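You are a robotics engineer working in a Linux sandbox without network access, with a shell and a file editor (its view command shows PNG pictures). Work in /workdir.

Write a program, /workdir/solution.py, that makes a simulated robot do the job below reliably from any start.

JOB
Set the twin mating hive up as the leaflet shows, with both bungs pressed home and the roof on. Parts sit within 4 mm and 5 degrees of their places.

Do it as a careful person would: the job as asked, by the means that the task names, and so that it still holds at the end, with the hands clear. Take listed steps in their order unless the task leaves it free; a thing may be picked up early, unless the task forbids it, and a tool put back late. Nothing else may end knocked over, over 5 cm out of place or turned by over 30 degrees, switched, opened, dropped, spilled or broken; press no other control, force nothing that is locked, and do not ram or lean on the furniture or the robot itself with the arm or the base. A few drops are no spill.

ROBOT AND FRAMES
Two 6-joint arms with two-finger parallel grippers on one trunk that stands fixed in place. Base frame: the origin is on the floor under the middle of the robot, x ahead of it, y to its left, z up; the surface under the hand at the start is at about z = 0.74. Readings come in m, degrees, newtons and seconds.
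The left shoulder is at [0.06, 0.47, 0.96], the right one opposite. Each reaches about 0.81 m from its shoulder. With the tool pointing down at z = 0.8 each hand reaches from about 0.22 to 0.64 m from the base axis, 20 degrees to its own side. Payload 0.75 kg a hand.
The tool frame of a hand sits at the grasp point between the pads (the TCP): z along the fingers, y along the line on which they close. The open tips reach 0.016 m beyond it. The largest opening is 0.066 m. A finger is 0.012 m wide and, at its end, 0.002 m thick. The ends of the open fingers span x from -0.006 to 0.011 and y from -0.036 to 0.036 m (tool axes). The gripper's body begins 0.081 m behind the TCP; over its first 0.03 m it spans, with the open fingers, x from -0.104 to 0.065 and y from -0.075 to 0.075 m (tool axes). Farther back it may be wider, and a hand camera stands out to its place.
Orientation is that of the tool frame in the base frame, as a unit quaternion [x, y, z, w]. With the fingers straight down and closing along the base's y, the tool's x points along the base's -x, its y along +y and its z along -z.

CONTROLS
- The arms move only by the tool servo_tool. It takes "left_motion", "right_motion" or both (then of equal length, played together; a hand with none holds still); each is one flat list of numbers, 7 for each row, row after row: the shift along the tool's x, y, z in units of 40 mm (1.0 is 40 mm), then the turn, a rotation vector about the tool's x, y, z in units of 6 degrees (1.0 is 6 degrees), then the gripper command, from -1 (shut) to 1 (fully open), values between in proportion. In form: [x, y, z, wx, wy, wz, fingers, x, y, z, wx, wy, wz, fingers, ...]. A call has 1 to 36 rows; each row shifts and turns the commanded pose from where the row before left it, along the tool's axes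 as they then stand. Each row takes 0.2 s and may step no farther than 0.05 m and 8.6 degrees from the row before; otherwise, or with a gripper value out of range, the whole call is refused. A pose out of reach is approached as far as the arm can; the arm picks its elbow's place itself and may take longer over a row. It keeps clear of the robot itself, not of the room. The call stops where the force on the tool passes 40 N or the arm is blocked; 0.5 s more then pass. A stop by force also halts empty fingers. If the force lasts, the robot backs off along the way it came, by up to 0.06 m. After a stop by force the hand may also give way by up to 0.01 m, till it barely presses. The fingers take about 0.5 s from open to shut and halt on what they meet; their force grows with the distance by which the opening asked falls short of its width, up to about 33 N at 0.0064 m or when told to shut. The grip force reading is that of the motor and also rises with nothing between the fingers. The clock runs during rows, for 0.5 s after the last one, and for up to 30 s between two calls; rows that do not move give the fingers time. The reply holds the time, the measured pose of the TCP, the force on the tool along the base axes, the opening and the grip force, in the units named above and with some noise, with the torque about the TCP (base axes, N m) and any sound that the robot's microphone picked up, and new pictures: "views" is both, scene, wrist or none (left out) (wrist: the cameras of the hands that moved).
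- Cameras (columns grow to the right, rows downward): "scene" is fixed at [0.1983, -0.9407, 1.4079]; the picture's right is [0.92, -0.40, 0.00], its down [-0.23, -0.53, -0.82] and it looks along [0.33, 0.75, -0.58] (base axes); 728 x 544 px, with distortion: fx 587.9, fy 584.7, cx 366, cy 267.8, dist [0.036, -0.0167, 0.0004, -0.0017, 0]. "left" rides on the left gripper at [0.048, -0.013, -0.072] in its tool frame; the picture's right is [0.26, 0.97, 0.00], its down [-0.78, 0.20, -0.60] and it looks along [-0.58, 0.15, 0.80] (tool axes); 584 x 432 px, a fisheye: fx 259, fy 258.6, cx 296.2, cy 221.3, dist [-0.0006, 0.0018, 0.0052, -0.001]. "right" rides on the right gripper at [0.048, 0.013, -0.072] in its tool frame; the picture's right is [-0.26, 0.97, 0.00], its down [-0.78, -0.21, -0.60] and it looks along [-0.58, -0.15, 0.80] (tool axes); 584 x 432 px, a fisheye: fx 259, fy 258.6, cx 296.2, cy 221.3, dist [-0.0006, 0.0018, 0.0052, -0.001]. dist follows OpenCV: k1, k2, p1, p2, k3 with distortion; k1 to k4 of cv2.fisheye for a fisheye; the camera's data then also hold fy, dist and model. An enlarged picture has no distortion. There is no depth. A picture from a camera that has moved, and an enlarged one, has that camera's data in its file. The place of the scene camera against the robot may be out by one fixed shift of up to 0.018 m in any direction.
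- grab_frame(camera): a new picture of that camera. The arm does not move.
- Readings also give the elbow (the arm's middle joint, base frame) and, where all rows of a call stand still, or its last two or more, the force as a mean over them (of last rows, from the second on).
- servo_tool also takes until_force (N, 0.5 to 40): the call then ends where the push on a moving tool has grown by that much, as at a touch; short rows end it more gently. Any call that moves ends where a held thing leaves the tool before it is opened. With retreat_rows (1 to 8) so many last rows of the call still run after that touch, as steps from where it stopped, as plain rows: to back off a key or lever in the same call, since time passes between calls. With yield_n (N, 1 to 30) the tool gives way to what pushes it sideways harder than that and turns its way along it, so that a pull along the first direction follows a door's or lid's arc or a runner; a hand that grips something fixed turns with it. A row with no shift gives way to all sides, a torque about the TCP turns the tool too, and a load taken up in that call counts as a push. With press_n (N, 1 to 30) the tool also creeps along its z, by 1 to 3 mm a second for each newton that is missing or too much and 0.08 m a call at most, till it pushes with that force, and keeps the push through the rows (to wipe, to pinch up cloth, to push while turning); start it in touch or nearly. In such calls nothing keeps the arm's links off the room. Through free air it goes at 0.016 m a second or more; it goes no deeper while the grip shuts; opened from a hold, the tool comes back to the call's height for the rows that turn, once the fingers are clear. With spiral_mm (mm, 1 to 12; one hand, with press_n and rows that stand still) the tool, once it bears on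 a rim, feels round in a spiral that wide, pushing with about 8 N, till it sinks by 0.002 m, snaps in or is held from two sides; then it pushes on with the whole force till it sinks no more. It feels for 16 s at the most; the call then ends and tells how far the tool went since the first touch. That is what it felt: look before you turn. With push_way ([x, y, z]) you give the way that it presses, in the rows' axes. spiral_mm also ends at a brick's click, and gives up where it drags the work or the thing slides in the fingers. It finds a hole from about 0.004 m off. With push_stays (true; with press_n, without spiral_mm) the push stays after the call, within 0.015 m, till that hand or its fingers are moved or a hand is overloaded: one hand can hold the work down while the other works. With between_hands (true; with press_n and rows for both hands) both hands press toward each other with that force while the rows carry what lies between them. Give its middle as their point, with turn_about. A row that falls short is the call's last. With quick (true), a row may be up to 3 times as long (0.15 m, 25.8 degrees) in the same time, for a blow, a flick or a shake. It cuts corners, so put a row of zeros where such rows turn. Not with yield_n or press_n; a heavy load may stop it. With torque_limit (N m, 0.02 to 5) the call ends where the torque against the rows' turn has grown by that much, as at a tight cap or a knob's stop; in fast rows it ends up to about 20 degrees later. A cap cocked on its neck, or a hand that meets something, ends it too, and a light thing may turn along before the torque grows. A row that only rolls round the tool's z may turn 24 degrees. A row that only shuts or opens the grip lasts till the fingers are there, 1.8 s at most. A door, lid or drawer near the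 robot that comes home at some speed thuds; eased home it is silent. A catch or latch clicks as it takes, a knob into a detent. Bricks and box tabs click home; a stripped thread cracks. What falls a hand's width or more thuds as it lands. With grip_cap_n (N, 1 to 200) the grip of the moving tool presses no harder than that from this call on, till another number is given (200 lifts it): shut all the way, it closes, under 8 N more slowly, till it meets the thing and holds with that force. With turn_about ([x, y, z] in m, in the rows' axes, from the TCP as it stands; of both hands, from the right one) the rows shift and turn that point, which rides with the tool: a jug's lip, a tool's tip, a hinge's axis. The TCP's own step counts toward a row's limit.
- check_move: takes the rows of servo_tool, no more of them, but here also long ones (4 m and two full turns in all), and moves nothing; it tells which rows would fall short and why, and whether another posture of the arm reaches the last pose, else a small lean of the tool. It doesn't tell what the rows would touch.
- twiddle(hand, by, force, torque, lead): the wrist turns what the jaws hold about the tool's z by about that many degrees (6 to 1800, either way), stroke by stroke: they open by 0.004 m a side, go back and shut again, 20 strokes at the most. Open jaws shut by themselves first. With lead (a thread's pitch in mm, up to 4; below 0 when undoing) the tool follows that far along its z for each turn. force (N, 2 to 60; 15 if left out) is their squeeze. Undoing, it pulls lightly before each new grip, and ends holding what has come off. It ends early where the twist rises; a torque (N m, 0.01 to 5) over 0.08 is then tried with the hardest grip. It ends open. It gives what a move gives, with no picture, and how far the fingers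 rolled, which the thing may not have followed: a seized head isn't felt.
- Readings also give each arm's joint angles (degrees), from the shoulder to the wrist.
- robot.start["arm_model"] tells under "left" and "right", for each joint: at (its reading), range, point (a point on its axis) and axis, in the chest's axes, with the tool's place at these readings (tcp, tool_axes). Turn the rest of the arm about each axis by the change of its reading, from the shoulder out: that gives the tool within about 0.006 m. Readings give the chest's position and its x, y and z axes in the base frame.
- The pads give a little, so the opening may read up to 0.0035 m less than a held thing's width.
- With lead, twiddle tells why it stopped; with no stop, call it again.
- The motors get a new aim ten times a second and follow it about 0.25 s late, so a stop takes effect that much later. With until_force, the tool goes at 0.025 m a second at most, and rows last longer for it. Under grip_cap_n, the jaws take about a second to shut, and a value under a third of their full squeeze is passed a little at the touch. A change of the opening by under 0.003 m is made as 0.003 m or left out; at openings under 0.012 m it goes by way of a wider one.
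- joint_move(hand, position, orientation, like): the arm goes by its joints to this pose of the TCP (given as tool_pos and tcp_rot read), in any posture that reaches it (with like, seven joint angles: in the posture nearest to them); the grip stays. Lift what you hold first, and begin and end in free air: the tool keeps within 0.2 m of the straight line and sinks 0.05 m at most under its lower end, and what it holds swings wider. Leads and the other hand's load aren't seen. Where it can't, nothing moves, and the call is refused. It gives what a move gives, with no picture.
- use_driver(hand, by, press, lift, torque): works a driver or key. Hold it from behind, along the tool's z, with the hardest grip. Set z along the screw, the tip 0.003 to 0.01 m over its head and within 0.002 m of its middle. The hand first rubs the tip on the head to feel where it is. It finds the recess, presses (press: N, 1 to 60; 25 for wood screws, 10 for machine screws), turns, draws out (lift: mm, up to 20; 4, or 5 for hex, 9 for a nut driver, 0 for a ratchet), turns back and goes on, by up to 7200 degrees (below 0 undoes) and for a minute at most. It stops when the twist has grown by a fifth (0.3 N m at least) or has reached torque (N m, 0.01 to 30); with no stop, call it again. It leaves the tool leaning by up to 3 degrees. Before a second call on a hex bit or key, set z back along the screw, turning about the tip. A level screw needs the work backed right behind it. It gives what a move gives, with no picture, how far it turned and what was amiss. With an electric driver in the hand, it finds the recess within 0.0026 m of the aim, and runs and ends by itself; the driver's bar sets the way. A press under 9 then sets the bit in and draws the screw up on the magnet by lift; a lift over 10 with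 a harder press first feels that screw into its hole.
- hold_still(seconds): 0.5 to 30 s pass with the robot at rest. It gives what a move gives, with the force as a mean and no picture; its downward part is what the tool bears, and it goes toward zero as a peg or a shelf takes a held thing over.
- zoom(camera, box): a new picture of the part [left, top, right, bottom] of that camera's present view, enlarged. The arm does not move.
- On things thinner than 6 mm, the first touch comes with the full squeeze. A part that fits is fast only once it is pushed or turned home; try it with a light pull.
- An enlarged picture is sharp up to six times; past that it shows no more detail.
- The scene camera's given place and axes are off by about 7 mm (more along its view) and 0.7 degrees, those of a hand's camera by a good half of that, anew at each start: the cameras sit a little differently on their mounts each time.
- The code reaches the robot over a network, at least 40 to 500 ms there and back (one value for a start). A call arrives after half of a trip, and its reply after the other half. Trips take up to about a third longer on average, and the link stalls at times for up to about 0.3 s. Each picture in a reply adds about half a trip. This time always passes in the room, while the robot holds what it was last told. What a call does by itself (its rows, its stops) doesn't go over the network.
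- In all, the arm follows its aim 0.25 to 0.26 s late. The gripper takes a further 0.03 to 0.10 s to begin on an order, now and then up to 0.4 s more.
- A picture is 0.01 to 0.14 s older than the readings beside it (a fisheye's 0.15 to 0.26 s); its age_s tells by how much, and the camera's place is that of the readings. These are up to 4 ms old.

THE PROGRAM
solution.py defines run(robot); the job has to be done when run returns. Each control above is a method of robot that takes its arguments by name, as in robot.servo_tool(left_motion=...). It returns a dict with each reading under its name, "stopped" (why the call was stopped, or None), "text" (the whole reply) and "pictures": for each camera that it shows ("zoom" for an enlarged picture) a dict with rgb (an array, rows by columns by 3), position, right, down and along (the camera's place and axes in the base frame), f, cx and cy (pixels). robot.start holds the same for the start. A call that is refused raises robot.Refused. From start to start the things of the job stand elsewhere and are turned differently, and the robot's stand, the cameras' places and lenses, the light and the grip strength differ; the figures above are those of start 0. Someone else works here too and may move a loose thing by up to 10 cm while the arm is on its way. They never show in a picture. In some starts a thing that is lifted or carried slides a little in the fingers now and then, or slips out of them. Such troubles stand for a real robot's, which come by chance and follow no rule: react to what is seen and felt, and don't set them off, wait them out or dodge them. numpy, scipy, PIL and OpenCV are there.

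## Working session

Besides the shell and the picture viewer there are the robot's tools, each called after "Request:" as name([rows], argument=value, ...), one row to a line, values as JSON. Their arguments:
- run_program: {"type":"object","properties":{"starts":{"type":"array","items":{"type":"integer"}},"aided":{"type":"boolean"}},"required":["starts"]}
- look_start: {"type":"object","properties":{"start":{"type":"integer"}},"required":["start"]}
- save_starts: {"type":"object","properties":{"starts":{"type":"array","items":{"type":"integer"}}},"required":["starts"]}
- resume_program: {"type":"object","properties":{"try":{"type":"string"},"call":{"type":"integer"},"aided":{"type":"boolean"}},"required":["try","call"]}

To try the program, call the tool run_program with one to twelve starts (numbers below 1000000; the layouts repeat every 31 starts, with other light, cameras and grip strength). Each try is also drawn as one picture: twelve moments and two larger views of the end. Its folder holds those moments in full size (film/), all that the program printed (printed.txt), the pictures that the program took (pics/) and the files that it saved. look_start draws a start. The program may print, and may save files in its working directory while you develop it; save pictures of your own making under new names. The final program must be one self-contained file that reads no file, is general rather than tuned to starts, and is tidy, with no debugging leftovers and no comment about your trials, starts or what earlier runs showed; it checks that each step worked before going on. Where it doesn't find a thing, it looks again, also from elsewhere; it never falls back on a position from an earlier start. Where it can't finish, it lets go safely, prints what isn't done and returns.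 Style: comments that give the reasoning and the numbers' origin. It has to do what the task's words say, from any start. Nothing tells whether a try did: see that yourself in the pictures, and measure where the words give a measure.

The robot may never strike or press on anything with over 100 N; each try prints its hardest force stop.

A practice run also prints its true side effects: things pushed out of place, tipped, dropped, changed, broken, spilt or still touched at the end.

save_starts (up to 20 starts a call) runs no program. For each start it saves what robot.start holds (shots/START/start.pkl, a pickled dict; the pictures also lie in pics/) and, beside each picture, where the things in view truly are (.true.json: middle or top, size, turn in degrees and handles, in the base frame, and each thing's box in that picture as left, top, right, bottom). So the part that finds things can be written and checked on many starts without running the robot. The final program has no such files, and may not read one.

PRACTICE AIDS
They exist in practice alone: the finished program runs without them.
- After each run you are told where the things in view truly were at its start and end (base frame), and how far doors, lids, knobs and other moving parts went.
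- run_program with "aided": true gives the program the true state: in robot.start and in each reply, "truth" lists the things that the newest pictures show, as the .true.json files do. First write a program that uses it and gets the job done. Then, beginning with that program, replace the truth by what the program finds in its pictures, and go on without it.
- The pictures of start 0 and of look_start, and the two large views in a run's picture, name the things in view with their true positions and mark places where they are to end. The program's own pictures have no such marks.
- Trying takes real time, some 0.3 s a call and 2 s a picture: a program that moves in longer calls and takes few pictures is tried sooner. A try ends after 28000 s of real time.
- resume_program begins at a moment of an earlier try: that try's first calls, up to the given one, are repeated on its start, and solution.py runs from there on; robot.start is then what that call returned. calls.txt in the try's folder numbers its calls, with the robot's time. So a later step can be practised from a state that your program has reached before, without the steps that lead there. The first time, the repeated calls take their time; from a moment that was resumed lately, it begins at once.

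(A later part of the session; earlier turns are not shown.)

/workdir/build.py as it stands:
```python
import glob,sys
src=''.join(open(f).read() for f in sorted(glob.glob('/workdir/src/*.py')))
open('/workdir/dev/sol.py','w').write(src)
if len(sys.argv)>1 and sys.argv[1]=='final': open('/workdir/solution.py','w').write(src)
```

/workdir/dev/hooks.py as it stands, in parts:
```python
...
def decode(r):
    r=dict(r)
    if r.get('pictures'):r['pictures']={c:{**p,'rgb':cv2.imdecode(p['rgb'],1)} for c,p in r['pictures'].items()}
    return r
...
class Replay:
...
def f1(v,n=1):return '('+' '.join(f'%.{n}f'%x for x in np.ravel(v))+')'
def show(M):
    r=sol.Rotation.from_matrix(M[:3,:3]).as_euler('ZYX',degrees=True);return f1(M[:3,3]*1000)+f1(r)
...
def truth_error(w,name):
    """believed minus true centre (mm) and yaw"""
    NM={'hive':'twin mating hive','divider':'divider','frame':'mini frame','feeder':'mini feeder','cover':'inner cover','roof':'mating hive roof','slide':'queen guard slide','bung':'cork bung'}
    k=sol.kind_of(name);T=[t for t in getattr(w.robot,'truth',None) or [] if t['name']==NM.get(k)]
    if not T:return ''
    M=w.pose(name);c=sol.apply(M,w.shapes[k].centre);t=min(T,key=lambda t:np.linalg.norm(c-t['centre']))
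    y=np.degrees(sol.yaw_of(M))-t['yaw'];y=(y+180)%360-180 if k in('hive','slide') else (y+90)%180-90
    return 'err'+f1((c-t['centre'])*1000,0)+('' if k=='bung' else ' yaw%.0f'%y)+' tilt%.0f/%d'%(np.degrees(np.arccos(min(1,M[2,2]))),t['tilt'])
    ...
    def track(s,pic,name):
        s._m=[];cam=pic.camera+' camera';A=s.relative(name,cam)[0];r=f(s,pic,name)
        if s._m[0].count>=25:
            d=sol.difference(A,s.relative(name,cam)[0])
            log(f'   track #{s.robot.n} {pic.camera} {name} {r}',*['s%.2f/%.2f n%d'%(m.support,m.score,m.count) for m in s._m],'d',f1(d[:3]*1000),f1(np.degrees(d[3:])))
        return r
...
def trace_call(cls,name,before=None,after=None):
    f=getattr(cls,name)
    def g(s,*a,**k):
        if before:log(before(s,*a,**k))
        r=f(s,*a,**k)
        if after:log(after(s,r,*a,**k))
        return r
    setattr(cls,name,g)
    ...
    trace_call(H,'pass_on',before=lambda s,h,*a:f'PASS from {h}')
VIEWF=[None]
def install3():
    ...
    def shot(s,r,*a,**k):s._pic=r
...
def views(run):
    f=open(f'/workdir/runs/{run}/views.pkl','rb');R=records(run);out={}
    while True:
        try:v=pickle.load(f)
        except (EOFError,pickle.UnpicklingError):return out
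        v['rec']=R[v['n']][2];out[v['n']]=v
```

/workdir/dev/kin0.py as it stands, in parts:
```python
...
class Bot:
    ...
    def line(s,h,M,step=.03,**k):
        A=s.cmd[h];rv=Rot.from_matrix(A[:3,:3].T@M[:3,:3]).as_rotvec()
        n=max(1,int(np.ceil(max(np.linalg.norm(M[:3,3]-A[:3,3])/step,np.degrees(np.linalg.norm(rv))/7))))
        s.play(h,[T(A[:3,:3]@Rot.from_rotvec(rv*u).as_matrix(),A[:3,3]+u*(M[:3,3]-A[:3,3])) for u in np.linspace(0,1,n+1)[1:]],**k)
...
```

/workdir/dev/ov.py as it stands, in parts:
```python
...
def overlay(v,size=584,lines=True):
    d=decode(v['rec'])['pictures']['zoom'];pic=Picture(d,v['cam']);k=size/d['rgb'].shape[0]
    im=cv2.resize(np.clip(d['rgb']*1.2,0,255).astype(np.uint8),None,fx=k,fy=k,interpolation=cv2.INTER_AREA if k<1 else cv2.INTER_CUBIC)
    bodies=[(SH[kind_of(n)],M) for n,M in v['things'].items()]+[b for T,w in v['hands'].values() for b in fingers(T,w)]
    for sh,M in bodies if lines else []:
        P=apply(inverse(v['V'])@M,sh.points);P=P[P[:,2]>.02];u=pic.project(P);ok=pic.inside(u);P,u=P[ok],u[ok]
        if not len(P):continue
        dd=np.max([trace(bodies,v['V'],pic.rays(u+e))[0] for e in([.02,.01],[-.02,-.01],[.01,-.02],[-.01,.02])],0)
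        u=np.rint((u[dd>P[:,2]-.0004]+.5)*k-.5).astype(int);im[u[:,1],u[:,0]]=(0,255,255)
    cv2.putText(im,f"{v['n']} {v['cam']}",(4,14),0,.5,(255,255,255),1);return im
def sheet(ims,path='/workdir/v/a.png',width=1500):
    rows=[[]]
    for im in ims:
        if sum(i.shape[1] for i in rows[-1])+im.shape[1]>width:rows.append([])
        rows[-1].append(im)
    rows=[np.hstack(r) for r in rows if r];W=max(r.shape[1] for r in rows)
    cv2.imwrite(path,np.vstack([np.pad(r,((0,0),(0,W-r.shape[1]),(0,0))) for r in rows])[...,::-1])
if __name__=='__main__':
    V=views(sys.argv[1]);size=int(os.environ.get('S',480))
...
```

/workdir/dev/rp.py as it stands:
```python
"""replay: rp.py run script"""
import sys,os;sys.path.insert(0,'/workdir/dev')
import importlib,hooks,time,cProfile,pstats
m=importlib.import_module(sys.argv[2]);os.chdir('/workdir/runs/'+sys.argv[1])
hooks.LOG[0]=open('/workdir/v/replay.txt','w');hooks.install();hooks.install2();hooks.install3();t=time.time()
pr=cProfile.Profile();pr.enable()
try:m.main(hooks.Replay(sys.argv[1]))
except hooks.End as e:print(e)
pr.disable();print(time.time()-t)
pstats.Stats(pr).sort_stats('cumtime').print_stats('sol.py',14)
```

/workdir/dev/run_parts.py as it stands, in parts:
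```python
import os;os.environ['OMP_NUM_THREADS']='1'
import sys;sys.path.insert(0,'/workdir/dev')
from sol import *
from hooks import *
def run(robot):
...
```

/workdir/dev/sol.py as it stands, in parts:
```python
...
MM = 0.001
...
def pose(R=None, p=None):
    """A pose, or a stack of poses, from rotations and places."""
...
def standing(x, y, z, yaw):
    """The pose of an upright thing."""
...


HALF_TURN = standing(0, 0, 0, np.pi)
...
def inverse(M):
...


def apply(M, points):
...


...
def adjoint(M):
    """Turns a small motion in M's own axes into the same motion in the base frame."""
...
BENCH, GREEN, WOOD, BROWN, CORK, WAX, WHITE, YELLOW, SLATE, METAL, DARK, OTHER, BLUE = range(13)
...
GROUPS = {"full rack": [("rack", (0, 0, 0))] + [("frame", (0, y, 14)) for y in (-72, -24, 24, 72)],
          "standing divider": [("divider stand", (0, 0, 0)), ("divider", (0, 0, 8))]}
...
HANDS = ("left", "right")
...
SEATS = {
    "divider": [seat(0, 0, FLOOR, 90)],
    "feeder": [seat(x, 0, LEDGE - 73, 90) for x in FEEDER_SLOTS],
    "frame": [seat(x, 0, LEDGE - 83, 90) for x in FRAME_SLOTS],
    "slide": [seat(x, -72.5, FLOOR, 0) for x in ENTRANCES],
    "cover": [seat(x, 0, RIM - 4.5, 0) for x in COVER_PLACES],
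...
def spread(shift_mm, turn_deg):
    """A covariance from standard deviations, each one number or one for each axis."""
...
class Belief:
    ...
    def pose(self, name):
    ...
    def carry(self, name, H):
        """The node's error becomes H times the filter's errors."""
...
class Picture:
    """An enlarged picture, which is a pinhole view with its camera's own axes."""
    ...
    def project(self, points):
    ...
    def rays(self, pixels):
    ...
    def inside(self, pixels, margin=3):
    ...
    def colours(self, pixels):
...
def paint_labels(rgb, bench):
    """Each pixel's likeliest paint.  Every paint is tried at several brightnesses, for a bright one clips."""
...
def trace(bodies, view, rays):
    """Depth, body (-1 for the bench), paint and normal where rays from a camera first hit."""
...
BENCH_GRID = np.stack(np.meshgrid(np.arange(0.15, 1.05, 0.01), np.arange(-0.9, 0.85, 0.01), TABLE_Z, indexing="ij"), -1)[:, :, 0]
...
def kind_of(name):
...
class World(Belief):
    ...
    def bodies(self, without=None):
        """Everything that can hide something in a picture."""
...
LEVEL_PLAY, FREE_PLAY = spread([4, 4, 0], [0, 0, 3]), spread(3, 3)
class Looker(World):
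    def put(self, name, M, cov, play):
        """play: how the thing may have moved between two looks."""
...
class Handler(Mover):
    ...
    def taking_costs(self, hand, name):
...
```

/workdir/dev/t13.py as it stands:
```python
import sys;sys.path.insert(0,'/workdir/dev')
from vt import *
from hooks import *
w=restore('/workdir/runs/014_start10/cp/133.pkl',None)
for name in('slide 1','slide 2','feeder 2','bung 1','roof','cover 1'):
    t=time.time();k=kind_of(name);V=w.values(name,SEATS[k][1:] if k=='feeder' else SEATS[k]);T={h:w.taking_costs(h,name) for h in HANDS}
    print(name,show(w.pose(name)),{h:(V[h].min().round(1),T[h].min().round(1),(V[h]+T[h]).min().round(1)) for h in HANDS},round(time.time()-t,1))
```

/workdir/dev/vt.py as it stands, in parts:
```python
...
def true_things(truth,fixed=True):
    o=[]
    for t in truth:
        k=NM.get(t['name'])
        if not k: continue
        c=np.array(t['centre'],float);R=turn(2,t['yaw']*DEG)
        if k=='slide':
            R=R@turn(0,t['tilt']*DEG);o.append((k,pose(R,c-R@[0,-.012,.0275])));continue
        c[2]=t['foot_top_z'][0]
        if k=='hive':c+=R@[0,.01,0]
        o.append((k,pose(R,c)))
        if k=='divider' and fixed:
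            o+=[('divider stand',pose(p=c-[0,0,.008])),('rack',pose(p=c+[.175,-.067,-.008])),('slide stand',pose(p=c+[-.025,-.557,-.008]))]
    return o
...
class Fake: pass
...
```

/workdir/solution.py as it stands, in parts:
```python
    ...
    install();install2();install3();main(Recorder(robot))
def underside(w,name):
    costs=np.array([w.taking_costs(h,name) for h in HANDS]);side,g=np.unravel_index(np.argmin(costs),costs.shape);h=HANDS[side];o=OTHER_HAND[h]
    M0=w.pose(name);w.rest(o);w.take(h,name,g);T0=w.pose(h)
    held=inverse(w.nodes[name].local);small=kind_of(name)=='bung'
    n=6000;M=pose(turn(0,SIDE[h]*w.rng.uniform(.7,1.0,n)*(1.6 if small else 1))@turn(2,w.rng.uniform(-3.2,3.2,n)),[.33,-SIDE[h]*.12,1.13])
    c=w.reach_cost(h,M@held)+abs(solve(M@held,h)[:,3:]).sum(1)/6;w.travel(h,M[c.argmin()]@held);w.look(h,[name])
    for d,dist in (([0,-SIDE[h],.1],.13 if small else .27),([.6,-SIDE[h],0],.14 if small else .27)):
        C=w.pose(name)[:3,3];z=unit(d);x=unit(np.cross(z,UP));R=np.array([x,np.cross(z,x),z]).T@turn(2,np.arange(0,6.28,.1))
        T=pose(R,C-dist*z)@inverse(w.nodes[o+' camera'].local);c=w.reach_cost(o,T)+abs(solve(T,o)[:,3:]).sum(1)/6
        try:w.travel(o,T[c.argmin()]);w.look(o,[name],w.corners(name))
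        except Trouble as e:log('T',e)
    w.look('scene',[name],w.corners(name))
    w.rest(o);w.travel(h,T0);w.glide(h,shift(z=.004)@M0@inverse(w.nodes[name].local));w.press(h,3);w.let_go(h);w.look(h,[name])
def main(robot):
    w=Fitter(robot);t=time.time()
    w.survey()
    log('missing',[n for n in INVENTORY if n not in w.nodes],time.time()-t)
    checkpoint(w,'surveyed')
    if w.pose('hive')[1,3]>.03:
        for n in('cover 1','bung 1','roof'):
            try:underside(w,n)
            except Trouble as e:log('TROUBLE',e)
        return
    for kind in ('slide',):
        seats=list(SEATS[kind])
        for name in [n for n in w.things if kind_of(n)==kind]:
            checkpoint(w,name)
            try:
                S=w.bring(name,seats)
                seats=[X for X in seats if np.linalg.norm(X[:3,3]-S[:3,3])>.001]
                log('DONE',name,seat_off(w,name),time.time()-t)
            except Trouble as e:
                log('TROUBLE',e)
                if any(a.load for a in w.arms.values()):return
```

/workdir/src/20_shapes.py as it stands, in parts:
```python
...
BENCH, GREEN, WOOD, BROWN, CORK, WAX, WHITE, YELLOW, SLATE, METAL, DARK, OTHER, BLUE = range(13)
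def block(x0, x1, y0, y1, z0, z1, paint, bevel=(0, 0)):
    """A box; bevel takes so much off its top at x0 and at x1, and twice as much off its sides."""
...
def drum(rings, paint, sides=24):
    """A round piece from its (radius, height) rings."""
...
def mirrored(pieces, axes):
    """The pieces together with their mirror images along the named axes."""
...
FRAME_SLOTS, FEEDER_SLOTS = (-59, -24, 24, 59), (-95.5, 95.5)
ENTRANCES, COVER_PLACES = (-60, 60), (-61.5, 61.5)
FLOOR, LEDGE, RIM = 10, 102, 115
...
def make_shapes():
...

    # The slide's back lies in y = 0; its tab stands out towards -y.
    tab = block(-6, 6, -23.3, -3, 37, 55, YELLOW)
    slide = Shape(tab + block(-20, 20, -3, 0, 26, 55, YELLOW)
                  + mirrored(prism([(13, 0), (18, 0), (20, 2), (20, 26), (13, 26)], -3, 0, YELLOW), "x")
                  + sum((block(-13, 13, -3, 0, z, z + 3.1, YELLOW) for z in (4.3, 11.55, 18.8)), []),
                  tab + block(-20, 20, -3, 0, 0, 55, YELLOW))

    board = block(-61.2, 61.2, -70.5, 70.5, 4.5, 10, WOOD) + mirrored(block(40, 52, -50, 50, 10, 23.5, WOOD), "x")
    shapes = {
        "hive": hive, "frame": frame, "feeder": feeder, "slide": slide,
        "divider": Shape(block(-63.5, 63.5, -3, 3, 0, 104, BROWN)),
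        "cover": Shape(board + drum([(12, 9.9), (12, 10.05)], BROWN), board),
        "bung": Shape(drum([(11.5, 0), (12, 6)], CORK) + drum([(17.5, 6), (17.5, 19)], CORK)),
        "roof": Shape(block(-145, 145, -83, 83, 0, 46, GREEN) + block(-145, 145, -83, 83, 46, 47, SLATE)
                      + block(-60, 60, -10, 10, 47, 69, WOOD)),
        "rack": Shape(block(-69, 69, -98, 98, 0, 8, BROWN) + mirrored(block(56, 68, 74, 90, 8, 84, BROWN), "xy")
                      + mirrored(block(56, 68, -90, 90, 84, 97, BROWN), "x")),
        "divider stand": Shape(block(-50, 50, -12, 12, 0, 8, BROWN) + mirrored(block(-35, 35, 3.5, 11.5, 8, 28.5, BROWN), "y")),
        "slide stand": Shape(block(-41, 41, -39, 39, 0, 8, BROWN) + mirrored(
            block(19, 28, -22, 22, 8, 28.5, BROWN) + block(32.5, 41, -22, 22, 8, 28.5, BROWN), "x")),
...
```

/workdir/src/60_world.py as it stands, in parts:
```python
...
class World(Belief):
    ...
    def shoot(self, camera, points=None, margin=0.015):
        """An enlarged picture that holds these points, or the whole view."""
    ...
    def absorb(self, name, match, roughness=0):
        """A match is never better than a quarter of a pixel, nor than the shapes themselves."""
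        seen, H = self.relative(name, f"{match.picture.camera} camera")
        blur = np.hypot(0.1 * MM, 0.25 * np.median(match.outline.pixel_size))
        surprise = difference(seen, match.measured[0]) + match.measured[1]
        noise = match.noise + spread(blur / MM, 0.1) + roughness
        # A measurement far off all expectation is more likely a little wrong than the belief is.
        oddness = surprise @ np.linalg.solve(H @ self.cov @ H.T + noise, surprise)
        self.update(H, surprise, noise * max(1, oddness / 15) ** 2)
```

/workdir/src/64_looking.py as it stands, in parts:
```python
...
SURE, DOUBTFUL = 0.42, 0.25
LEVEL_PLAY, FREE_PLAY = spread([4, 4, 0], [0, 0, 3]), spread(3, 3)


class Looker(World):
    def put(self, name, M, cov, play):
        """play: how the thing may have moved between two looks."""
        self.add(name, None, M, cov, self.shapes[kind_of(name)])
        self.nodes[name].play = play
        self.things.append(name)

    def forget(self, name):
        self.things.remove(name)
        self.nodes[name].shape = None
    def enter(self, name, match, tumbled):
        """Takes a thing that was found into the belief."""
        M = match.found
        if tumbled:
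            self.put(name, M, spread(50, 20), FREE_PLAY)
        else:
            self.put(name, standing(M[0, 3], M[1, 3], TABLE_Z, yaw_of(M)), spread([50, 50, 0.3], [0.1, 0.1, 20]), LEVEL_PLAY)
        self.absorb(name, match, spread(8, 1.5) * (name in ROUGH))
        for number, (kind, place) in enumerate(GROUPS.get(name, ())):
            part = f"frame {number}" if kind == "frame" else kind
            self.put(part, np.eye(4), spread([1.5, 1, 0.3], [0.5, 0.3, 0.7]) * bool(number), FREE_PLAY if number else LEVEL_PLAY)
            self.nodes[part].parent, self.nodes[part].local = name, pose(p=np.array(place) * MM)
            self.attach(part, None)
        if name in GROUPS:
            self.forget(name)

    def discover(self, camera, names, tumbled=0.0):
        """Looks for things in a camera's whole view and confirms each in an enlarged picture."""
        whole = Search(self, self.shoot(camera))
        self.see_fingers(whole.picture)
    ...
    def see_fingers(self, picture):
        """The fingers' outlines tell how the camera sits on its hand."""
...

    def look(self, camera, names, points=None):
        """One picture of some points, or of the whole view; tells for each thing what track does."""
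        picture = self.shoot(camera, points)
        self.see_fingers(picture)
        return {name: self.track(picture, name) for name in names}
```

```bash
cd /workdir; sed -n '/^missing/,$p' runs/016_start8/log.txt | grep -v "^   track" | cut -c1-150 | head -90; grep -E "TROUBLE|^T |press|moved|GRIP" runs/016_start10/log.txt
```

```text
missing [] 112.66510128974915
CHECKPOINT 33 surveyed
CHECKPOINT 33 slide 1
TROUBLE no way to bring the slide 1
CHECKPOINT 33 slide 2
TROUBLE no way to bring the slide 2
 GRIP #41 cover 1 q(-53 42 91 -41 29 -113) F(-1 2 3) w11.2
    press(3,) swayFalse
      #57 moved(0.8 -0.9 -4.5) F(-1 0 6) off(16.5 -179.2 -111.3)(-0.2 -0.3 89.6) 
 GRIP #70 bung 1 q(24 57 58 25 53 103) F(-2 -2 1) w32.8
    press(3,) swayFalse
      #85 moved(1.3 0.8 -6.6) F(-2 -1 4) off(155.4 25.4 -115.8)(0.2 0.3 -6.7) sd(
 GRIP #97 roof q(-1 36 98 58 35 75) F(-5 0 2) w19.8
    press(3,) swayFalse
      #112 moved(1.6 0.1 -4.0) F(-3 0 4) off(427.7 30.4 -99.8)(0.4 0.7 -36.1) sd(
```

```bash
cd /workdir && python - <<'EOF'
import sys;sys.path.insert(0,'/workdir/dev')
from ov import *
V=views('016_start10');print([(n,v['cam']) for n,v in V.items() if n>40])
sel=[n for n,v in V.items() if n>40 and v['cam']!='scene' and any(np.linalg.norm(v['things'][t][:3,3]-[.33,0,1.13])<.15 and np.sign(v['things'][t][1,3])==SIDE[v['cam']] for t in('cover 1','bung 1','roof'))]
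print(sel);sheet([overlay(V[n],380) for n in sel])
EOF
grep -E "slide" runs/016_start8/log.txt | cut -c1-170 | head -30
```

```text
[(43, 'left'), (46, 'left'), (49, 'right'), (51, 'right'), (52, 'scene'), (61, 'left'), (65, 'right'), (67, 'right'), (72, 'right'), (74, 'right'), (77, 'left'), (79, 'left'), (80, 'scene'), (89, 'right'), (92, 'right'), (94, 'right'), (99, 'right'), (102, 'right'), (104, 'left'), (106, 'left'), (107, 'scene'), (116, 'right')]
[49, 51, 77, 79, 104, 106]
   find #15 scene f539 slide stand: [s0.75 f1.00 m0.50 n199 (319 -212)] [s0.73 f1.00 m0.44 n200 (319 -212)] [s0.45 f0.98 m-0.78 n200 (316 -214)]
   find #16 scene f3238 slide stand: [s0.64 f0.97 m0.13 n450 (319 -212)] [s0.64 f0.97 m0.10 n450 (319 -212)] [s0.62 f0.97 m0.09 n450 (319 -212)]
 enter slide stand (319.5 -212.0 740.0)(-179.8 -0.1 -0.0) 
   find #16 scene f539 slide: [s0.83 f0.97 m1.07 n78 (412 -244)] [s0.79 f0.98 m0.97 n78 (412 -242)] [s0.75 f0.95 m0.70 n79 (407 -253)]
   find #17 scene f3204 slide: [s0.92 f0.97 m1.85 n450 (412 -241)] [s0.91 f0.96 m1.82 n450 (412 -241)] [s0.91 f0.96 m1.78 n450 (412 -241)]
 enter slide 1 (412.7 -240.4 739.4)(53.2 0.3 64.6) err(-9 -3 -3) yaw0 tilt65/64
   find #17 scene f539 slide: [s0.66 f0.94 m0.08 n77 (617 -108)] [s0.58 f0.92 m-0.40 n74 (630 -103)] [s0.54 f0.89 m-0.48 n67 (603 -134)]
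   find #18 scene f3195 slide: [s0.88 f0.95 m1.64 n415 (618 -96)] [s0.88 f0.95 m1.62 n421 (617 -97)] [s0.87 f0.95 m1.58 n409 (617 -98)]
 enter slide 2 (619.9 -92.4 733.9)(12.0 0.2 64.2) err(-7 1 -9) yaw0 tilt64/64
   track #26 left slide 1 True s0.48/0.14 n119 s0.48/0.13 n121 d (-3.6 3.0 2.5) (-0.3 -0.2 -0.2)
   track #29 right slide stand True s0.48/-0.56 n216 s0.50/-0.45 n215 d (-0.1 -0.1 -0.2) (-0.0 0.1 0.0)
   track #29 right slide 1 True s0.51/0.38 n131 s0.53/0.45 n129 d (-0.1 0.0 0.2) (0.1 -0.0 -0.0)
   track #29 right slide 2 True s0.55/0.10 n69 s0.49/0.00 n65 d (-5.7 4.3 9.5) (-0.3 -0.3 -0.1)
   track #31 right slide stand True s0.45/-0.57 n300 s0.41/-0.74 n328 d (0.1 0.1 -0.1) (-0.1 0.0 0.0)
   track #31 right slide 1 True s0.62/1.12 n178 s0.63/1.15 n181 d (-0.1 0.2 0.2) (0.0 -0.0 -0.0)
CHECKPOINT 33 slide 1
TROUBLE no way to bring the slide 1
CHECKPOINT 33 slide 2
TROUBLE no way to bring the slide 2
```

View /workdir/v/a.png

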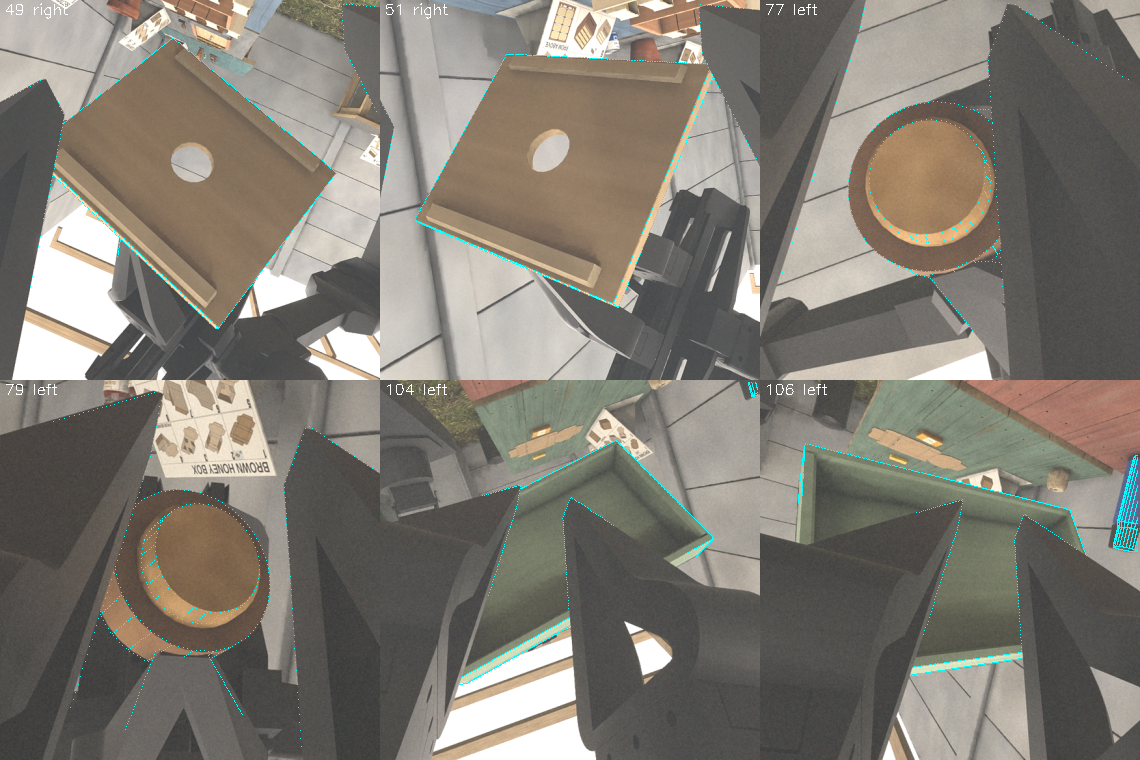

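```bash
cd /workdir && cat > dev/rect.py <<'EOF'
"""rect.py run n:thing:z:x0,x1,y0,y1 -> plane z of the thing with 10 mm grid ticks"""
import sys;sys.path.insert(0,'/workdir/dev')
from ov import *
V=views(sys.argv[1]);ims=[];S=int(os.environ.get('S',480))
for a in sys.argv[2:]:
    n,th,z,b=a.split(':');v=V[int(n)];x0,x1,y0,y1=eval(b);th=th.replace('_',' ');k=S/(y1-y0)
    d=decode(v['rec'])['pictures']['zoom'];pic=Picture(d,v['cam'])
    X,Y=np.meshgrid(x0+np.arange(int((x1-x0)*k))/k,y0+np.arange(S)/k);P=apply(inverse(v['V'])@v['things'][th],np.stack([X,Y,0*X+float(z)],-1).reshape(-1,3)*MM)
    im=cv2.remap(np.clip(d['rgb']*1.6,0,255).astype(np.uint8),pic.project(P).reshape(X.shape+(2,)).astype(np.float32),None,cv2.INTER_CUBIC)
    st=10 if y1-y0>60 else 5
    for x in range(-200,200,st):
        for y in range(-200,200,st):
            u,w=int(round((x-x0)*k)),int(round((y-y0)*k))
            if 0<=u<im.shape[1] and 0<=w<S:im[w,max(u-1,0):u+2]=im[max(w-1,0):w+2,u]=(0,255,255)
        if x%(2*st)==0:cv2.putText(im,str(x),(int((x-x0)*k)-8,10),0,.35,(255,255,0),1);cv2.putText(im,str(x),(0,int((x-y0)*k)+4),0,.35,(255,255,0),1)
    ims.append(im)
sheet(ims)
EOF
S=490 python dev/rect.py 016_start10 49:cover_1:0:-70,70,-75,75 51:cover_1:0:-70,70,-75,75 49:cover_1:4.5:-70,70,-75,75 104:roof:0:-150,-50,-90,90 104:roof:0:50,150,-90,90 106:roof:0:-150,150,-90,90
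```

```text
(no output)
```

View /workdir/v/a.png

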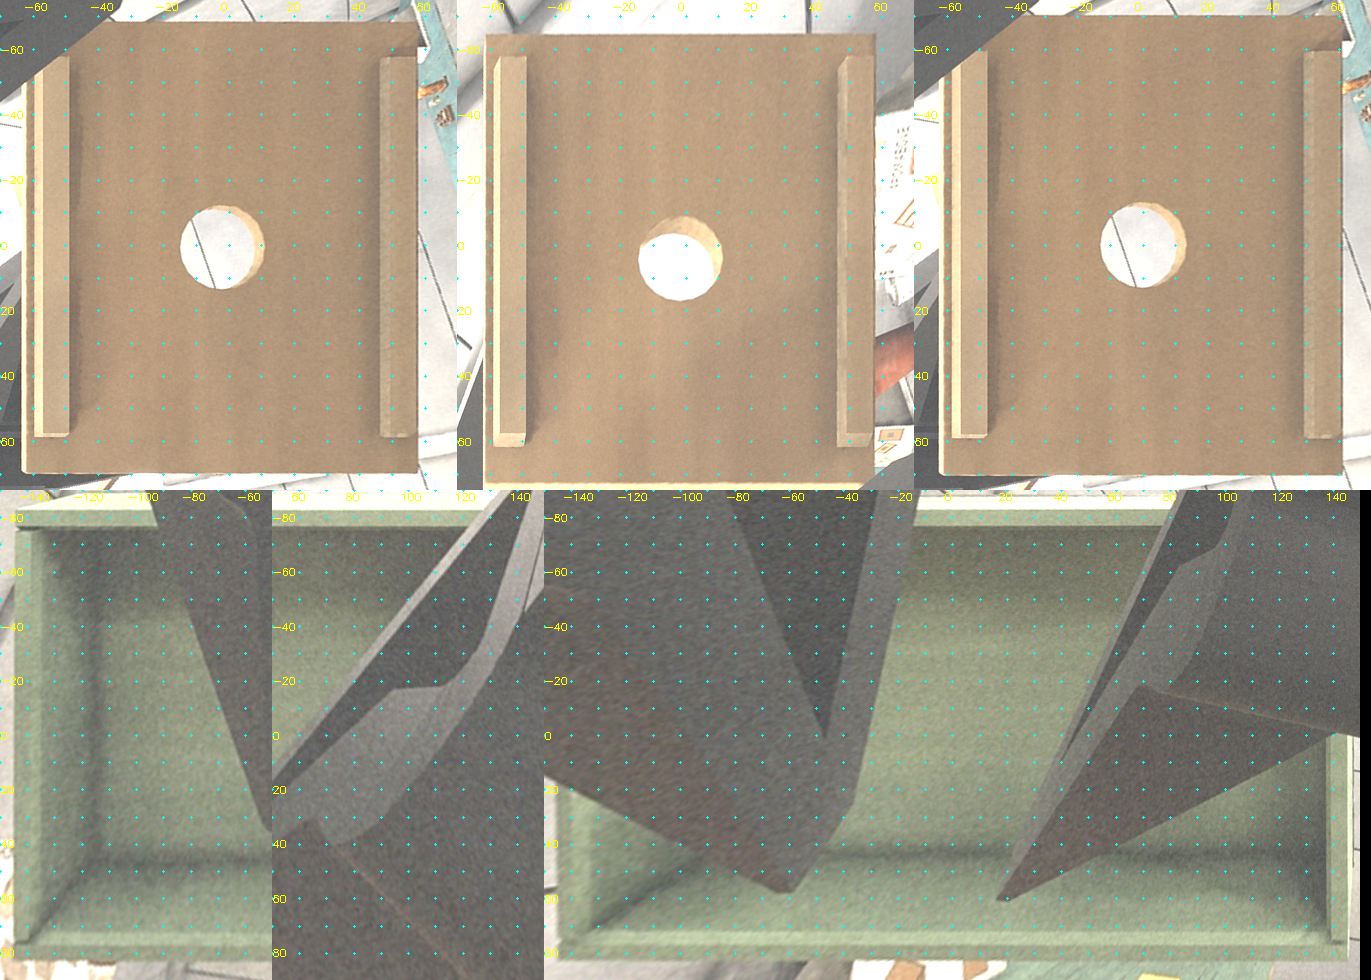

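```bash
cd /workdir && python - <<'EOF'
s=open('/workdir/src/20_shapes.py').read()
s=s.replace("(-61.5, 61.5)","(-62.5, 62.5)")
s=s.replace("""    board = block(-61.2, 61.2, -70.5, 70.5, 4.5, 10, WOOD) + mirrored(block(40, 52, -50, 50, 10, 23.5, WOOD), "x")""","""    board = block(-61.2, 61.2, -70.5, 70.5, 4.5, 10, WOOD) + mirrored(
        block(40, 52, -50, 50, 10, 23.5, WOOD) + block(48.5, 56.5, -58, 58, 0, 4.5, WOOD), "x")""")
s=s.replace("drum([(12, 9.9), (12, 10.05)], BROWN)","drum([(12.5, 9.9), (12.5, 10.05)], BROWN)")
open('/workdir/src/20_shapes.py','w').write(s)
EOF
python build.py; sed -i 's#014_start10/cp/133#016_start8/cp/33#' dev/t13.py; OMP_NUM_THREADS=1 python dev/t13.py | sed 's/np.float64//g'
```

```text
slide 1 (418.3 -236.4 743.5)(52.5 0.2 64.3) {'left': ((inf), (inf), (inf)), 'right': ((inf), (0.6), (inf))} 0.3
slide 2 (623.6 -94.4 742.5)(11.3 0.1 64.0) {'left': ((inf), (inf), (inf)), 'right': ((inf), (inf), (inf))} 0.0
feeder 2 (482.3 439.3 740.0)(141.2 0.1 0.1) {'left': ((1.2), (0.4), (2.5)), 'right': ((10.0), (inf), (inf))} 0.9
bung 1 (708.0 -230.2 740.0)(-92.7 -0.0 -0.0) {'left': ((0.4), (inf), (inf)), 'right': ((0.4), (2.9), (3.2))} 2.8
roof (397.8 -425.5 740.5)(170.7 -0.0 -0.5) {'left': ((0.4), (inf), (inf)), 'right': ((0.4), (0.4), (1.6))} 0.1
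cover 1 (325.1 80.5 740.2)(-178.1 -0.0 0.0) {'left': ((0.4), (1.6), (2.0)), 'right': ((0.4), (1.5), (2.1))} 0.7
```

```bash
cd /workdir && grep -E "hive" runs/016_start8/log.txt | cut -c1-190 | head; cat > dev/fw.py <<'EOF'
"""a Fitter filled from the truth of a saved start"""
import sys;sys.path.insert(0,'/workdir/dev')
from vt import *
from hooks import *
def fake_world(s,cls=None):
    r,truth,_=shot(s);R=Fake();R.start=r;R.truth=truth;R.n=0;w=(cls or Fitter)(R);cnt=collections.Counter()
    for k,M in true_things(truth):
        cnt[k]+=1;n=k if k in('hive','roof','divider','rack','divider stand','slide stand') else f'{k} {cnt[k]}'
        w.put(n,M,spread(1,1),FREE_PLAY)
    d=w.pose('divider')[:3,3] if 'divider' in w.things else np.array([.355,.3,0]);w.dx,w.dy=d[0]-.355,d[1]-.252
    w.put('leaflet',standing(.72+w.dx,w.dy-.15,.74,0),spread(1,1),FREE_PLAY)
    g=BENCH_GRID;w.bench_seen=(g[...,0]>.22+w.dx)&(g[...,0]<.95+w.dx)&(g[...,1]>-.69+w.dy)&(g[...,1]<.5+w.dy)
    return w
def top(w,extra=(),k=330,title=''):
    im=np.full((int(.8*k),int(1.4*k),3),255,np.uint8);P=lambda p:np.rint(np.c_[(.7-p[:,1])*k,(.95-p[:,0])*k]).astype(np.int32)
    for p in P(BENCH_GRID[w.bench_seen]):
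        if 0<=p[1]<im.shape[0] and 0<=p[0]<im.shape[1]:im[p[1]-2:p[1]+2,max(p[0]-2,0):p[0]+2]=(250,225,220)
    col={'hive':(0,140,0),'slide':(200,160,0),'bung':(150,80,0),'feeder':(90,90,255),'cover':(200,120,40),'roof':(90,90,90)}
    for n,M,c in [(n,w.pose(n),col.get(kind_of(n),(0,0,0))) for n in w.things]+[(n,M,(255,0,255)) for n,M in extra]:
        sh=w.shapes[kind_of(n)];cv2.polylines(im,[cv2.convexHull(P(apply(M,sh.hull)))],True,c,1)
        if n=='hive':cv2.line(im,*map(tuple,P(apply(M,np.array([[-.1,-.085,0],[.1,-.085,0]])))),c,3)
    cv2.putText(im,title,(4,14),0,.5,(0,0,0),1);return im
if __name__=='__main__':
    from ov import sheet
    ims=[]
    for s in range(20):
        w=fake_world(s);o=[]
        for n in w.things:
            if kind_of(n) in SEATS:
                c=min(w.taking_costs(h,n).min() for h in HANDS)
                if c>5:o.append(f'{n} {c:.0f} '+f1(w.pose(n)[:2,3],2))
        print(s,len(w.things),o);ims.append(top(w,k=265,title=str(s)))
    sheet(ims)
EOF
OMP_NUM_THREADS=1 python dev/fw.py
```

```text
   find #5 scene f539 hive: [s0.57 f0.98 m0.03 n450 (494 -13)] [s0.58 f0.99 m-0.02 n450 (495 -13)] [s0.57 f0.97 m-0.05 n450 (494 -13)]
   find #6 scene f1702 hive: [s0.85 f0.98 m1.66 n450 (497 -7)] [s0.84 f0.98 m1.56 n450 (497 -6)] [s0.65 f0.97 m0.28 n450 (496 -10)]
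 enter hive (494.5 -17.5 739.9)(91.6 0.0 0.0) err(-0 -30 0) yaw-179 tilt0/0
   track #22 left hive True s0.79/1.45 n126 s0.79/1.46 n126 d (11.3 -12.8 3.2) (0.0 0.2 1.3)
   track #26 left hive True s0.74/1.19 n450 s0.74/1.20 n450 d (-0.3 -2.0 3.0) (-0.1 -0.2 -0.1)
   track #29 right hive True s0.57/0.10 n124 s0.56/0.13 n125 d (-0.3 -0.5 1.5) (0.0 -0.2 -0.1)
   track #31 right hive True s0.68/0.70 n450 s0.67/0.72 n450 d (1.7 0.5 3.5) (-0.1 -0.3 -0.0)
0 19 ['bung 2 inf (0.64 -0.28)']
1 18 []
2 19 ['slide 2 inf (0.66 -0.40)']
3 19 ['bung 2 inf (0.72 -0.17)']
4 19 []
5 19 ['slide 2 inf (0.72 -0.09)']
6 19 []
7 19 ['slide 2 inf (0.69 -0.18)', 'bung 1 inf (0.61 -0.24)']
8 19 ['slide 2 inf (0.63 -0.09)', 'bung 2 8 (0.71 -0.23)']
9 19 ['bung 2 inf (0.69 -0.17)']
10 19 ['bung 1 inf (0.70 0.16)']
11 19 []
12 19 []
13 19 []
14 19 []
15 19 []
16 19 []
17 19 ['bung 1 inf (0.62 -0.18)']
18 19 []
19 19 []
```

View /workdir/v/a.png

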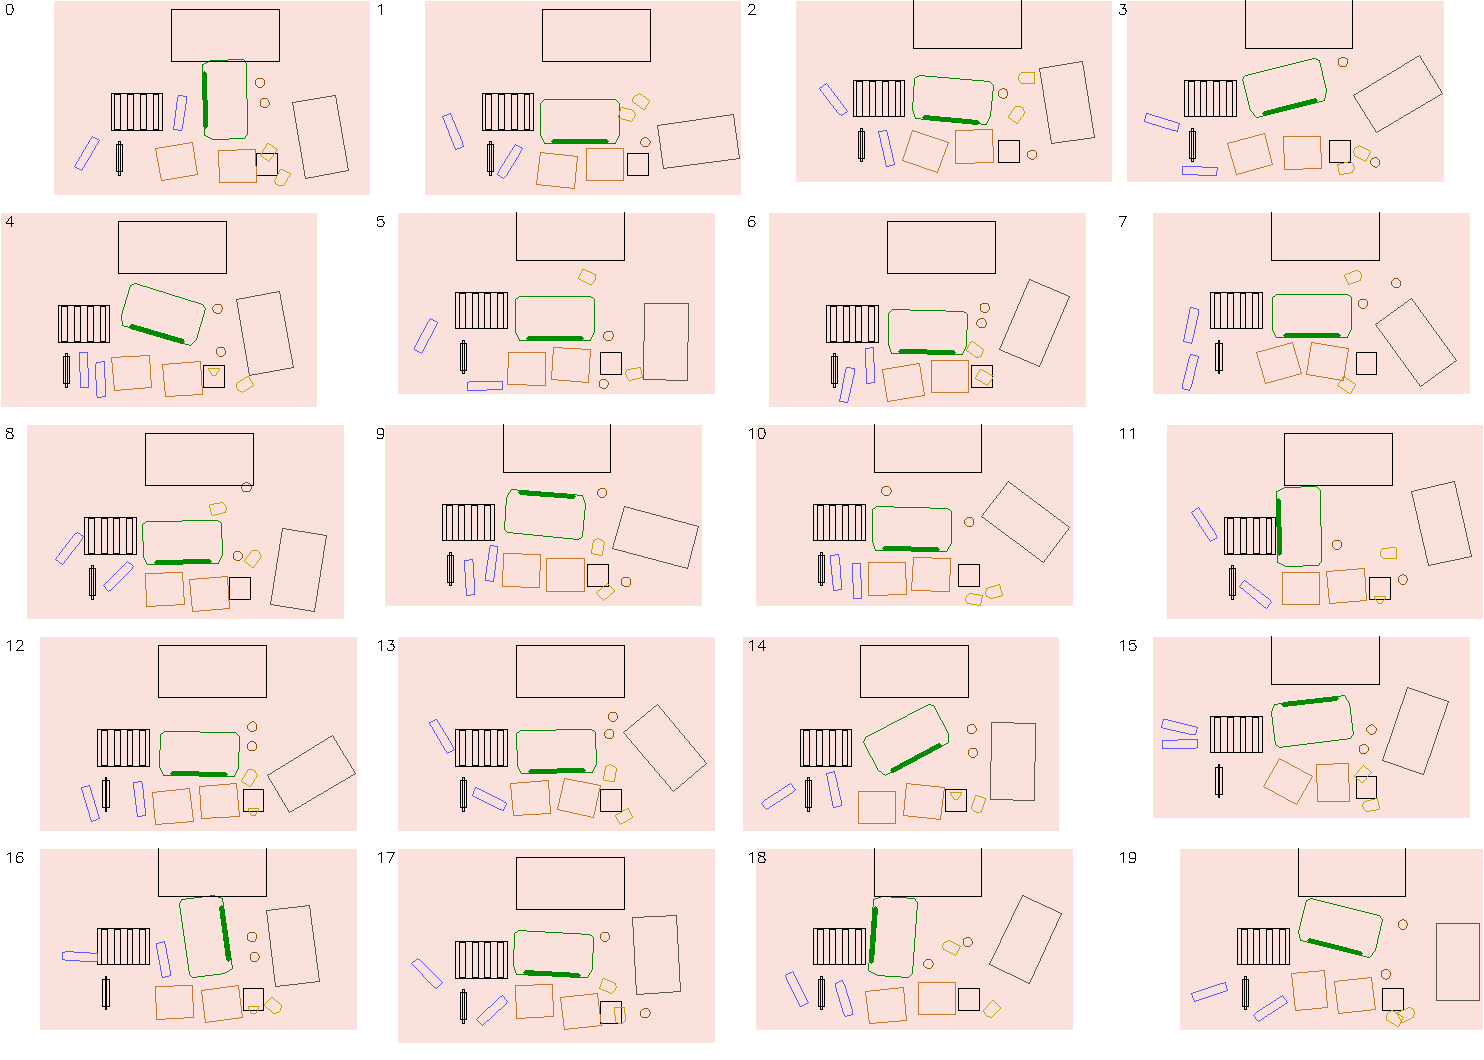

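```bash
cd /workdir && python - <<'EOF'
s=open('/workdir/src/60_world.py').read()
s=s.replace('''        noise = match.noise + spread(blur / MM, 0.1) + roughness
''','''        noise = match.noise + spread(blur / MM, 0.1) + roughness
        # Its distance comes from its size in the picture, so a small thing far away is unsure in depth.
        noise[:3, :3] += np.outer(*[inverse(seen)[:3, 3] * 0.15 * MM / match.shape.radius] * 2)
''')
open('/workdir/src/60_world.py','w').write(s)
s=open('/workdir/src/64_looking.py').read()
s=s.replace('''    def look(self, camera, names, points=None):
        """One picture of some points, or of the whole view; tells for each thing what track does."""
        picture = self.shoot(camera, points)
        self.see_fingers(picture)
        return {name: self.track(picture, name) for name in names}
''','''    def weigh_front(self, picture):
        """Only its landing board and runners tell the hive's front from its back; their edges are summed up."""
        node = self.nodes["hive"]
        for sign in (1, -1):
            match = self.match(picture, "hive")
            if match.count >= 25 and match.support > SURE:
                self.front_odds += sign * match.scores[match.outline.points[:, 1] < -72.5 * MM].sum()
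            self.turn_round(node)
        if self.front_odds < 0:
            self.front_odds = -self.front_odds
            self.turn_round(node)

    def turn_round(self, node):
        H = np.zeros((6, len(self.cov)))
        H[:, node.index] = adjoint(HALF_TURN)
        node.local = node.local @ HALF_TURN
        self.carry("hive", H)

    def look(self, camera, names, points=None):
        """One picture of some points, or of the whole view; tells for each thing what track does."""
        picture = self.shoot(camera, points)
        self.see_fingers(picture)
        seen = {name: self.track(picture, name) for name in names}
        if seen.get("hive") and self.front_odds < SURE_FRONT:
            self.weigh_front(picture)
        return seen
''')
s=s.replace('''class Looker(World):
''','''SURE_FRONT = 150        # some fifty edge points on either side


class Looker(World):
    front_odds = 0.0

''').replace("spread(3, 3)\n\n\nSURE_FRONT","spread(3, 3)\nSURE_FRONT")
open('/workdir/src/64_looking.py','w').write(s)
s=open('/workdir/dev/hooks.py').read()
s=s.replace("VIEWF=[None]","    trace_call(sol.Looker,'weigh_front',after=lambda s,r,p:f'   front {s.front_odds:.0f} '+truth_error(s,'hive'))\nVIEWF=[None]")
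open('/workdir/dev/hooks.py','w').write(s)
s=open('/workdir/solution.py').read()
a=s.index("    if w.pose('hive')[1,3]>.03");b=s.index("    for kind in ('slide',)")
s=s[:a]+s[b:];a=s.index('def underside');b=s.index('def main');s=s[:a]+s[b:]
open('/workdir/solution.py','w').write(s)
EOF
python build.py
```

```text
(no output)
```

Request:
run_program(starts=[8,13], aided=true)

```text
start 8: the program ran to its end; ended at 86 s after 35 calls; force stops 0; side effects: none; picture: runs/017_start8/film.png
truly, at the start (base frame, m): twin mating hive middle [0.505, 0.013, 0.797], turned -89.0 degrees; divider middle [0.355, 0.352, 0.8], turned 0.0 degrees; mini frame middle [0.53, 0.357, 0.799], turned 0.0 degrees; mini frame middle [0.53, 0.309, 0.799], turned 0.0 degrees; mini frame middle [0.53, 0.261, 0.799], turned 0.0 degrees; mini frame middle [0.53, 0.213, 0.799], turned 0.0 degrees; mini feeder middle [0.377, 0.255, 0.78], turned 135.0 degrees; queen guard slide middle [0.446, -0.255, 0.744], turned 53.0 degrees; inner cover middle [0.328, 0.08, 0.752], turned 2.0 degrees; mini feeder middle [0.483, 0.439, 0.78], turned -38.0 degrees; queen guard slide middle [0.633, -0.123, 0.744], turned 12.0 degrees; inner cover middle [0.31, -0.09, 0.752], turned 5.0 degrees; mating hive roof middle [0.401, -0.425, 0.775], turned 171.0 degrees; cork bung middle [0.454, -0.195, 0.749], turned 180.0 degrees; cork bung middle [0.713, -0.228, 0.749], turned -7.0 degrees
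truly, at the end (base frame, m): twin mating hive middle [0.505, 0.013, 0.797], turned -89.0 degrees; divider middle [0.355, 0.352, 0.8], turned 0.0 degrees; mini frame middle [0.53, 0.357, 0.799], turned 0.0 degrees; mini frame middle [0.53, 0.309, 0.799], turned 0.0 degrees; mini frame middle [0.53, 0.261, 0.799], turned 0.0 degrees; mini frame middle [0.53, 0.213, 0.799], turned 0.0 degrees; mini feeder middle [0.377, 0.255, 0.78], turned 135.0 degrees; queen guard slide middle [0.446, -0.255, 0.744], turned 53.0 degrees; inner cover middle [0.328, 0.08, 0.752], turned 2.0 degrees; mini feeder middle [0.483, 0.439, 0.78], turned -38.0 degrees; queen guard slide middle [0.633, -0.123, 0.744], turned 12.0 degrees; inner cover middle [0.31, -0.09, 0.752], turned 5.0 degrees; mating hive roof middle [0.401, -0.425, 0.775], turned 171.0 degrees; cork bung middle [0.454, -0.195, 0.749], turned 180.0 degrees; cork bung middle [0.713, -0.228, 0.749], turned -7.0 degrees; comb section middle [0.319, 1.022, 0.794], turned -89.0 degrees

start 13: the program ran to its end; ended at 88 s after 32 calls; force stops 0; side effects: none; picture: runs/017_start13/film.png
truly, at the start (base frame, m): twin mating hive middle [0.516, 0.002, 0.797], turned -89.0 degrees; divider middle [0.355, 0.352, 0.8], turned 0.0 degrees; mini frame middle [0.53, 0.357, 0.799], turned 0.0 degrees; mini frame middle [0.53, 0.309, 0.799], turned 0.0 degrees; mini frame middle [0.53, 0.261, 0.799], turned 0.0 degrees; mini frame middle [0.53, 0.213, 0.799], turned 0.0 degrees; mini feeder middle [0.335, 0.255, 0.78], turned -117.0 degrees; queen guard slide middle [0.271, -0.253, 0.752], turned -151.0 degrees; inner cover middle [0.339, 0.099, 0.752], turned 4.0 degrees; mini feeder middle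 [0.574, 0.434, 0.78], turned 30.0 degrees; queen guard slide middle [0.435, -0.2, 0.744], turned 82.0 degrees; inner cover middle [0.341, -0.083, 0.752], turned -12.0 degrees; mating hive roof middle [0.529, -0.409, 0.775], turned 40.0 degrees; cork bung middle [0.647, -0.21, 0.749], turned -137.0 degrees; cork bung middle [0.582, -0.197, 0.749], turned -154.0 degrees
truly, at the end (base frame, m): twin mating hive middle [0.516, 0.002, 0.797], turned -89.0 degrees; divider middle [0.355, 0.352, 0.8], turned 0.0 degrees; mini frame middle [0.53, 0.357, 0.799], turned 0.0 degrees; mini frame middle [0.53, 0.309, 0.799], turned 0.0 degrees; mini frame middle [0.53, 0.261, 0.799], turned 0.0 degrees; mini frame middle [0.53, 0.213, 0.799], turned 0.0 degrees; mini feeder middle [0.335, 0.255, 0.78], turned -117.0 degrees; queen guard slide middle [0.271, -0.253, 0.752], turned -151.0 degrees; inner cover middle [0.339, 0.099, 0.752], turned 4.0 degrees; mini feeder middle [0.574, 0.434, 0.78], turned 30.0 degrees; queen guard slide middle [0.435, -0.2, 0.744], turned 82.0 degrees; inner cover middle [0.341, -0.083, 0.752], turned -12.0 degrees; mating hive roof middle [0.529, -0.409, 0.775], turned 40.0 degrees; cork bung middle [0.647, -0.21, 0.749], turned -137.0 degrees; cork bung middle [0.582, -0.197, 0.749], turned -154.0 degrees; comb section middle [0.319, 1.022, 0.794], turned -89.0 degrees
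```

```bash
cd /workdir; for s in 8 13; do grep front runs/017_start$s/log.txt; sed -n '/^missing/,$p' runs/017_start$s/log.txt | grep -v "^   track" | cut -c1-170 | head -50; done
```

```text
   front 14 err(-5 -0 0) yaw1 tilt0/0
   front 28 err(18 2 0) yaw-180 tilt0/0
   front 22 err(17 2 0) yaw-180 tilt0/0
   front 79 err(17 2 0) yaw-180 tilt0/0
missing [] 127.98005986213684
CHECKPOINT 35 surveyed
CHECKPOINT 35 slide 1
TROUBLE no way to bring the slide 1
CHECKPOINT 35 slide 2
TROUBLE no way to bring the slide 2
   front 38 err(25 7 1) yaw180 tilt0/0
   front 18 err(22 8 1) yaw180 tilt0/0
   front 62 err(22 7 1) yaw180 tilt0/0
missing [] 113.76204419136047
CHECKPOINT 32 surveyed
CHECKPOINT 32 slide 1
TROUBLE no way to bring the slide 1
CHECKPOINT 32 slide 2
TROUBLE no way to bring the slide 2
```

```bash
cd /workdir && python - <<'EOF'
s=open('/workdir/src/64_looking.py').read()
a=s.index('    def weigh_front');b=s.index('    def look(self')
s=s[:a]+'''    def weigh_front(self, picture):
        """The landing board tells the hive's front from its back: it shows green where the bench would show."""
        node, view = self.nodes["hive"], self.pose(f"{picture.camera} camera")
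        for side in (-1, 1):
            spots = apply(inverse(view) @ self.pose("hive"), np.linspace((-125, side * 87, 4), (125, side * 87, 4), 30) * MM)
            pixels = picture.project(spots)
            shown = picture.inside(pixels) & (trace(self.bodies(), view, picture.rays(pixels))[0] > spots[:, 2] - 0.015)
            labels = paint_labels(picture.colours(pixels[None]), self.bench[picture.camera])[0, shown]
            self.front_odds -= side * (np.sum(labels == GREEN) - np.sum(labels == BENCH))
        if self.front_odds < 0:
            H = np.zeros((6, len(self.cov)))
            H[:, node.index] = adjoint(HALF_TURN)
            self.front_odds, node.local = -self.front_odds, node.local @ HALF_TURN
            self.carry("hive", H)

'''+s[b:]
s=s.replace("SURE_FRONT = 150        # some fifty edge points on either side","SURE_FRONT = 60         # the landing board's whole length, seen twice")
s=s.replace('''        if name in GROUPS:
            self.forget(name)
''','''        if name in GROUPS:
            self.forget(name)
        if name == "hive":
            self.front_odds = 0
            self.weigh_front(match.picture)
''').replace("    front_odds = 0.0\n\n","")
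open('/workdir/src/64_looking.py','w').write(s)
EOF
python build.py; cp solution.py dev/run_parts.py; for s in 8 13; do OMP_NUM_THREADS=1 python dev/rp.py 017_start$s run_parts | head -1; grep -E "front|REACH" v/replay.txt; done
```

```text
end
   front 30 err(-10 3 1) yaw1 tilt0/0
   front 30 err(-5 -0 0) yaw1 tilt0/0
   front 60 err(-2 1 0) yaw0 tilt0/0
REACH right slide 1 pinch(0 -1 14) tilt19 err(-3 2 0) yaw-0 tilt64/64
end
   front 30 err(-6 -3 0) yaw-0 tilt0/0
   front 55 err(5 6 1) yaw-0 tilt0/0
   front 55 err(2 8 1) yaw-0 tilt0/0
   front 81 err(2 7 1) yaw-0 tilt0/0
REACH right slide 1 pinch(0 -1 14) tilt13 err(3 6 -1) yaw0 tilt69/64
```

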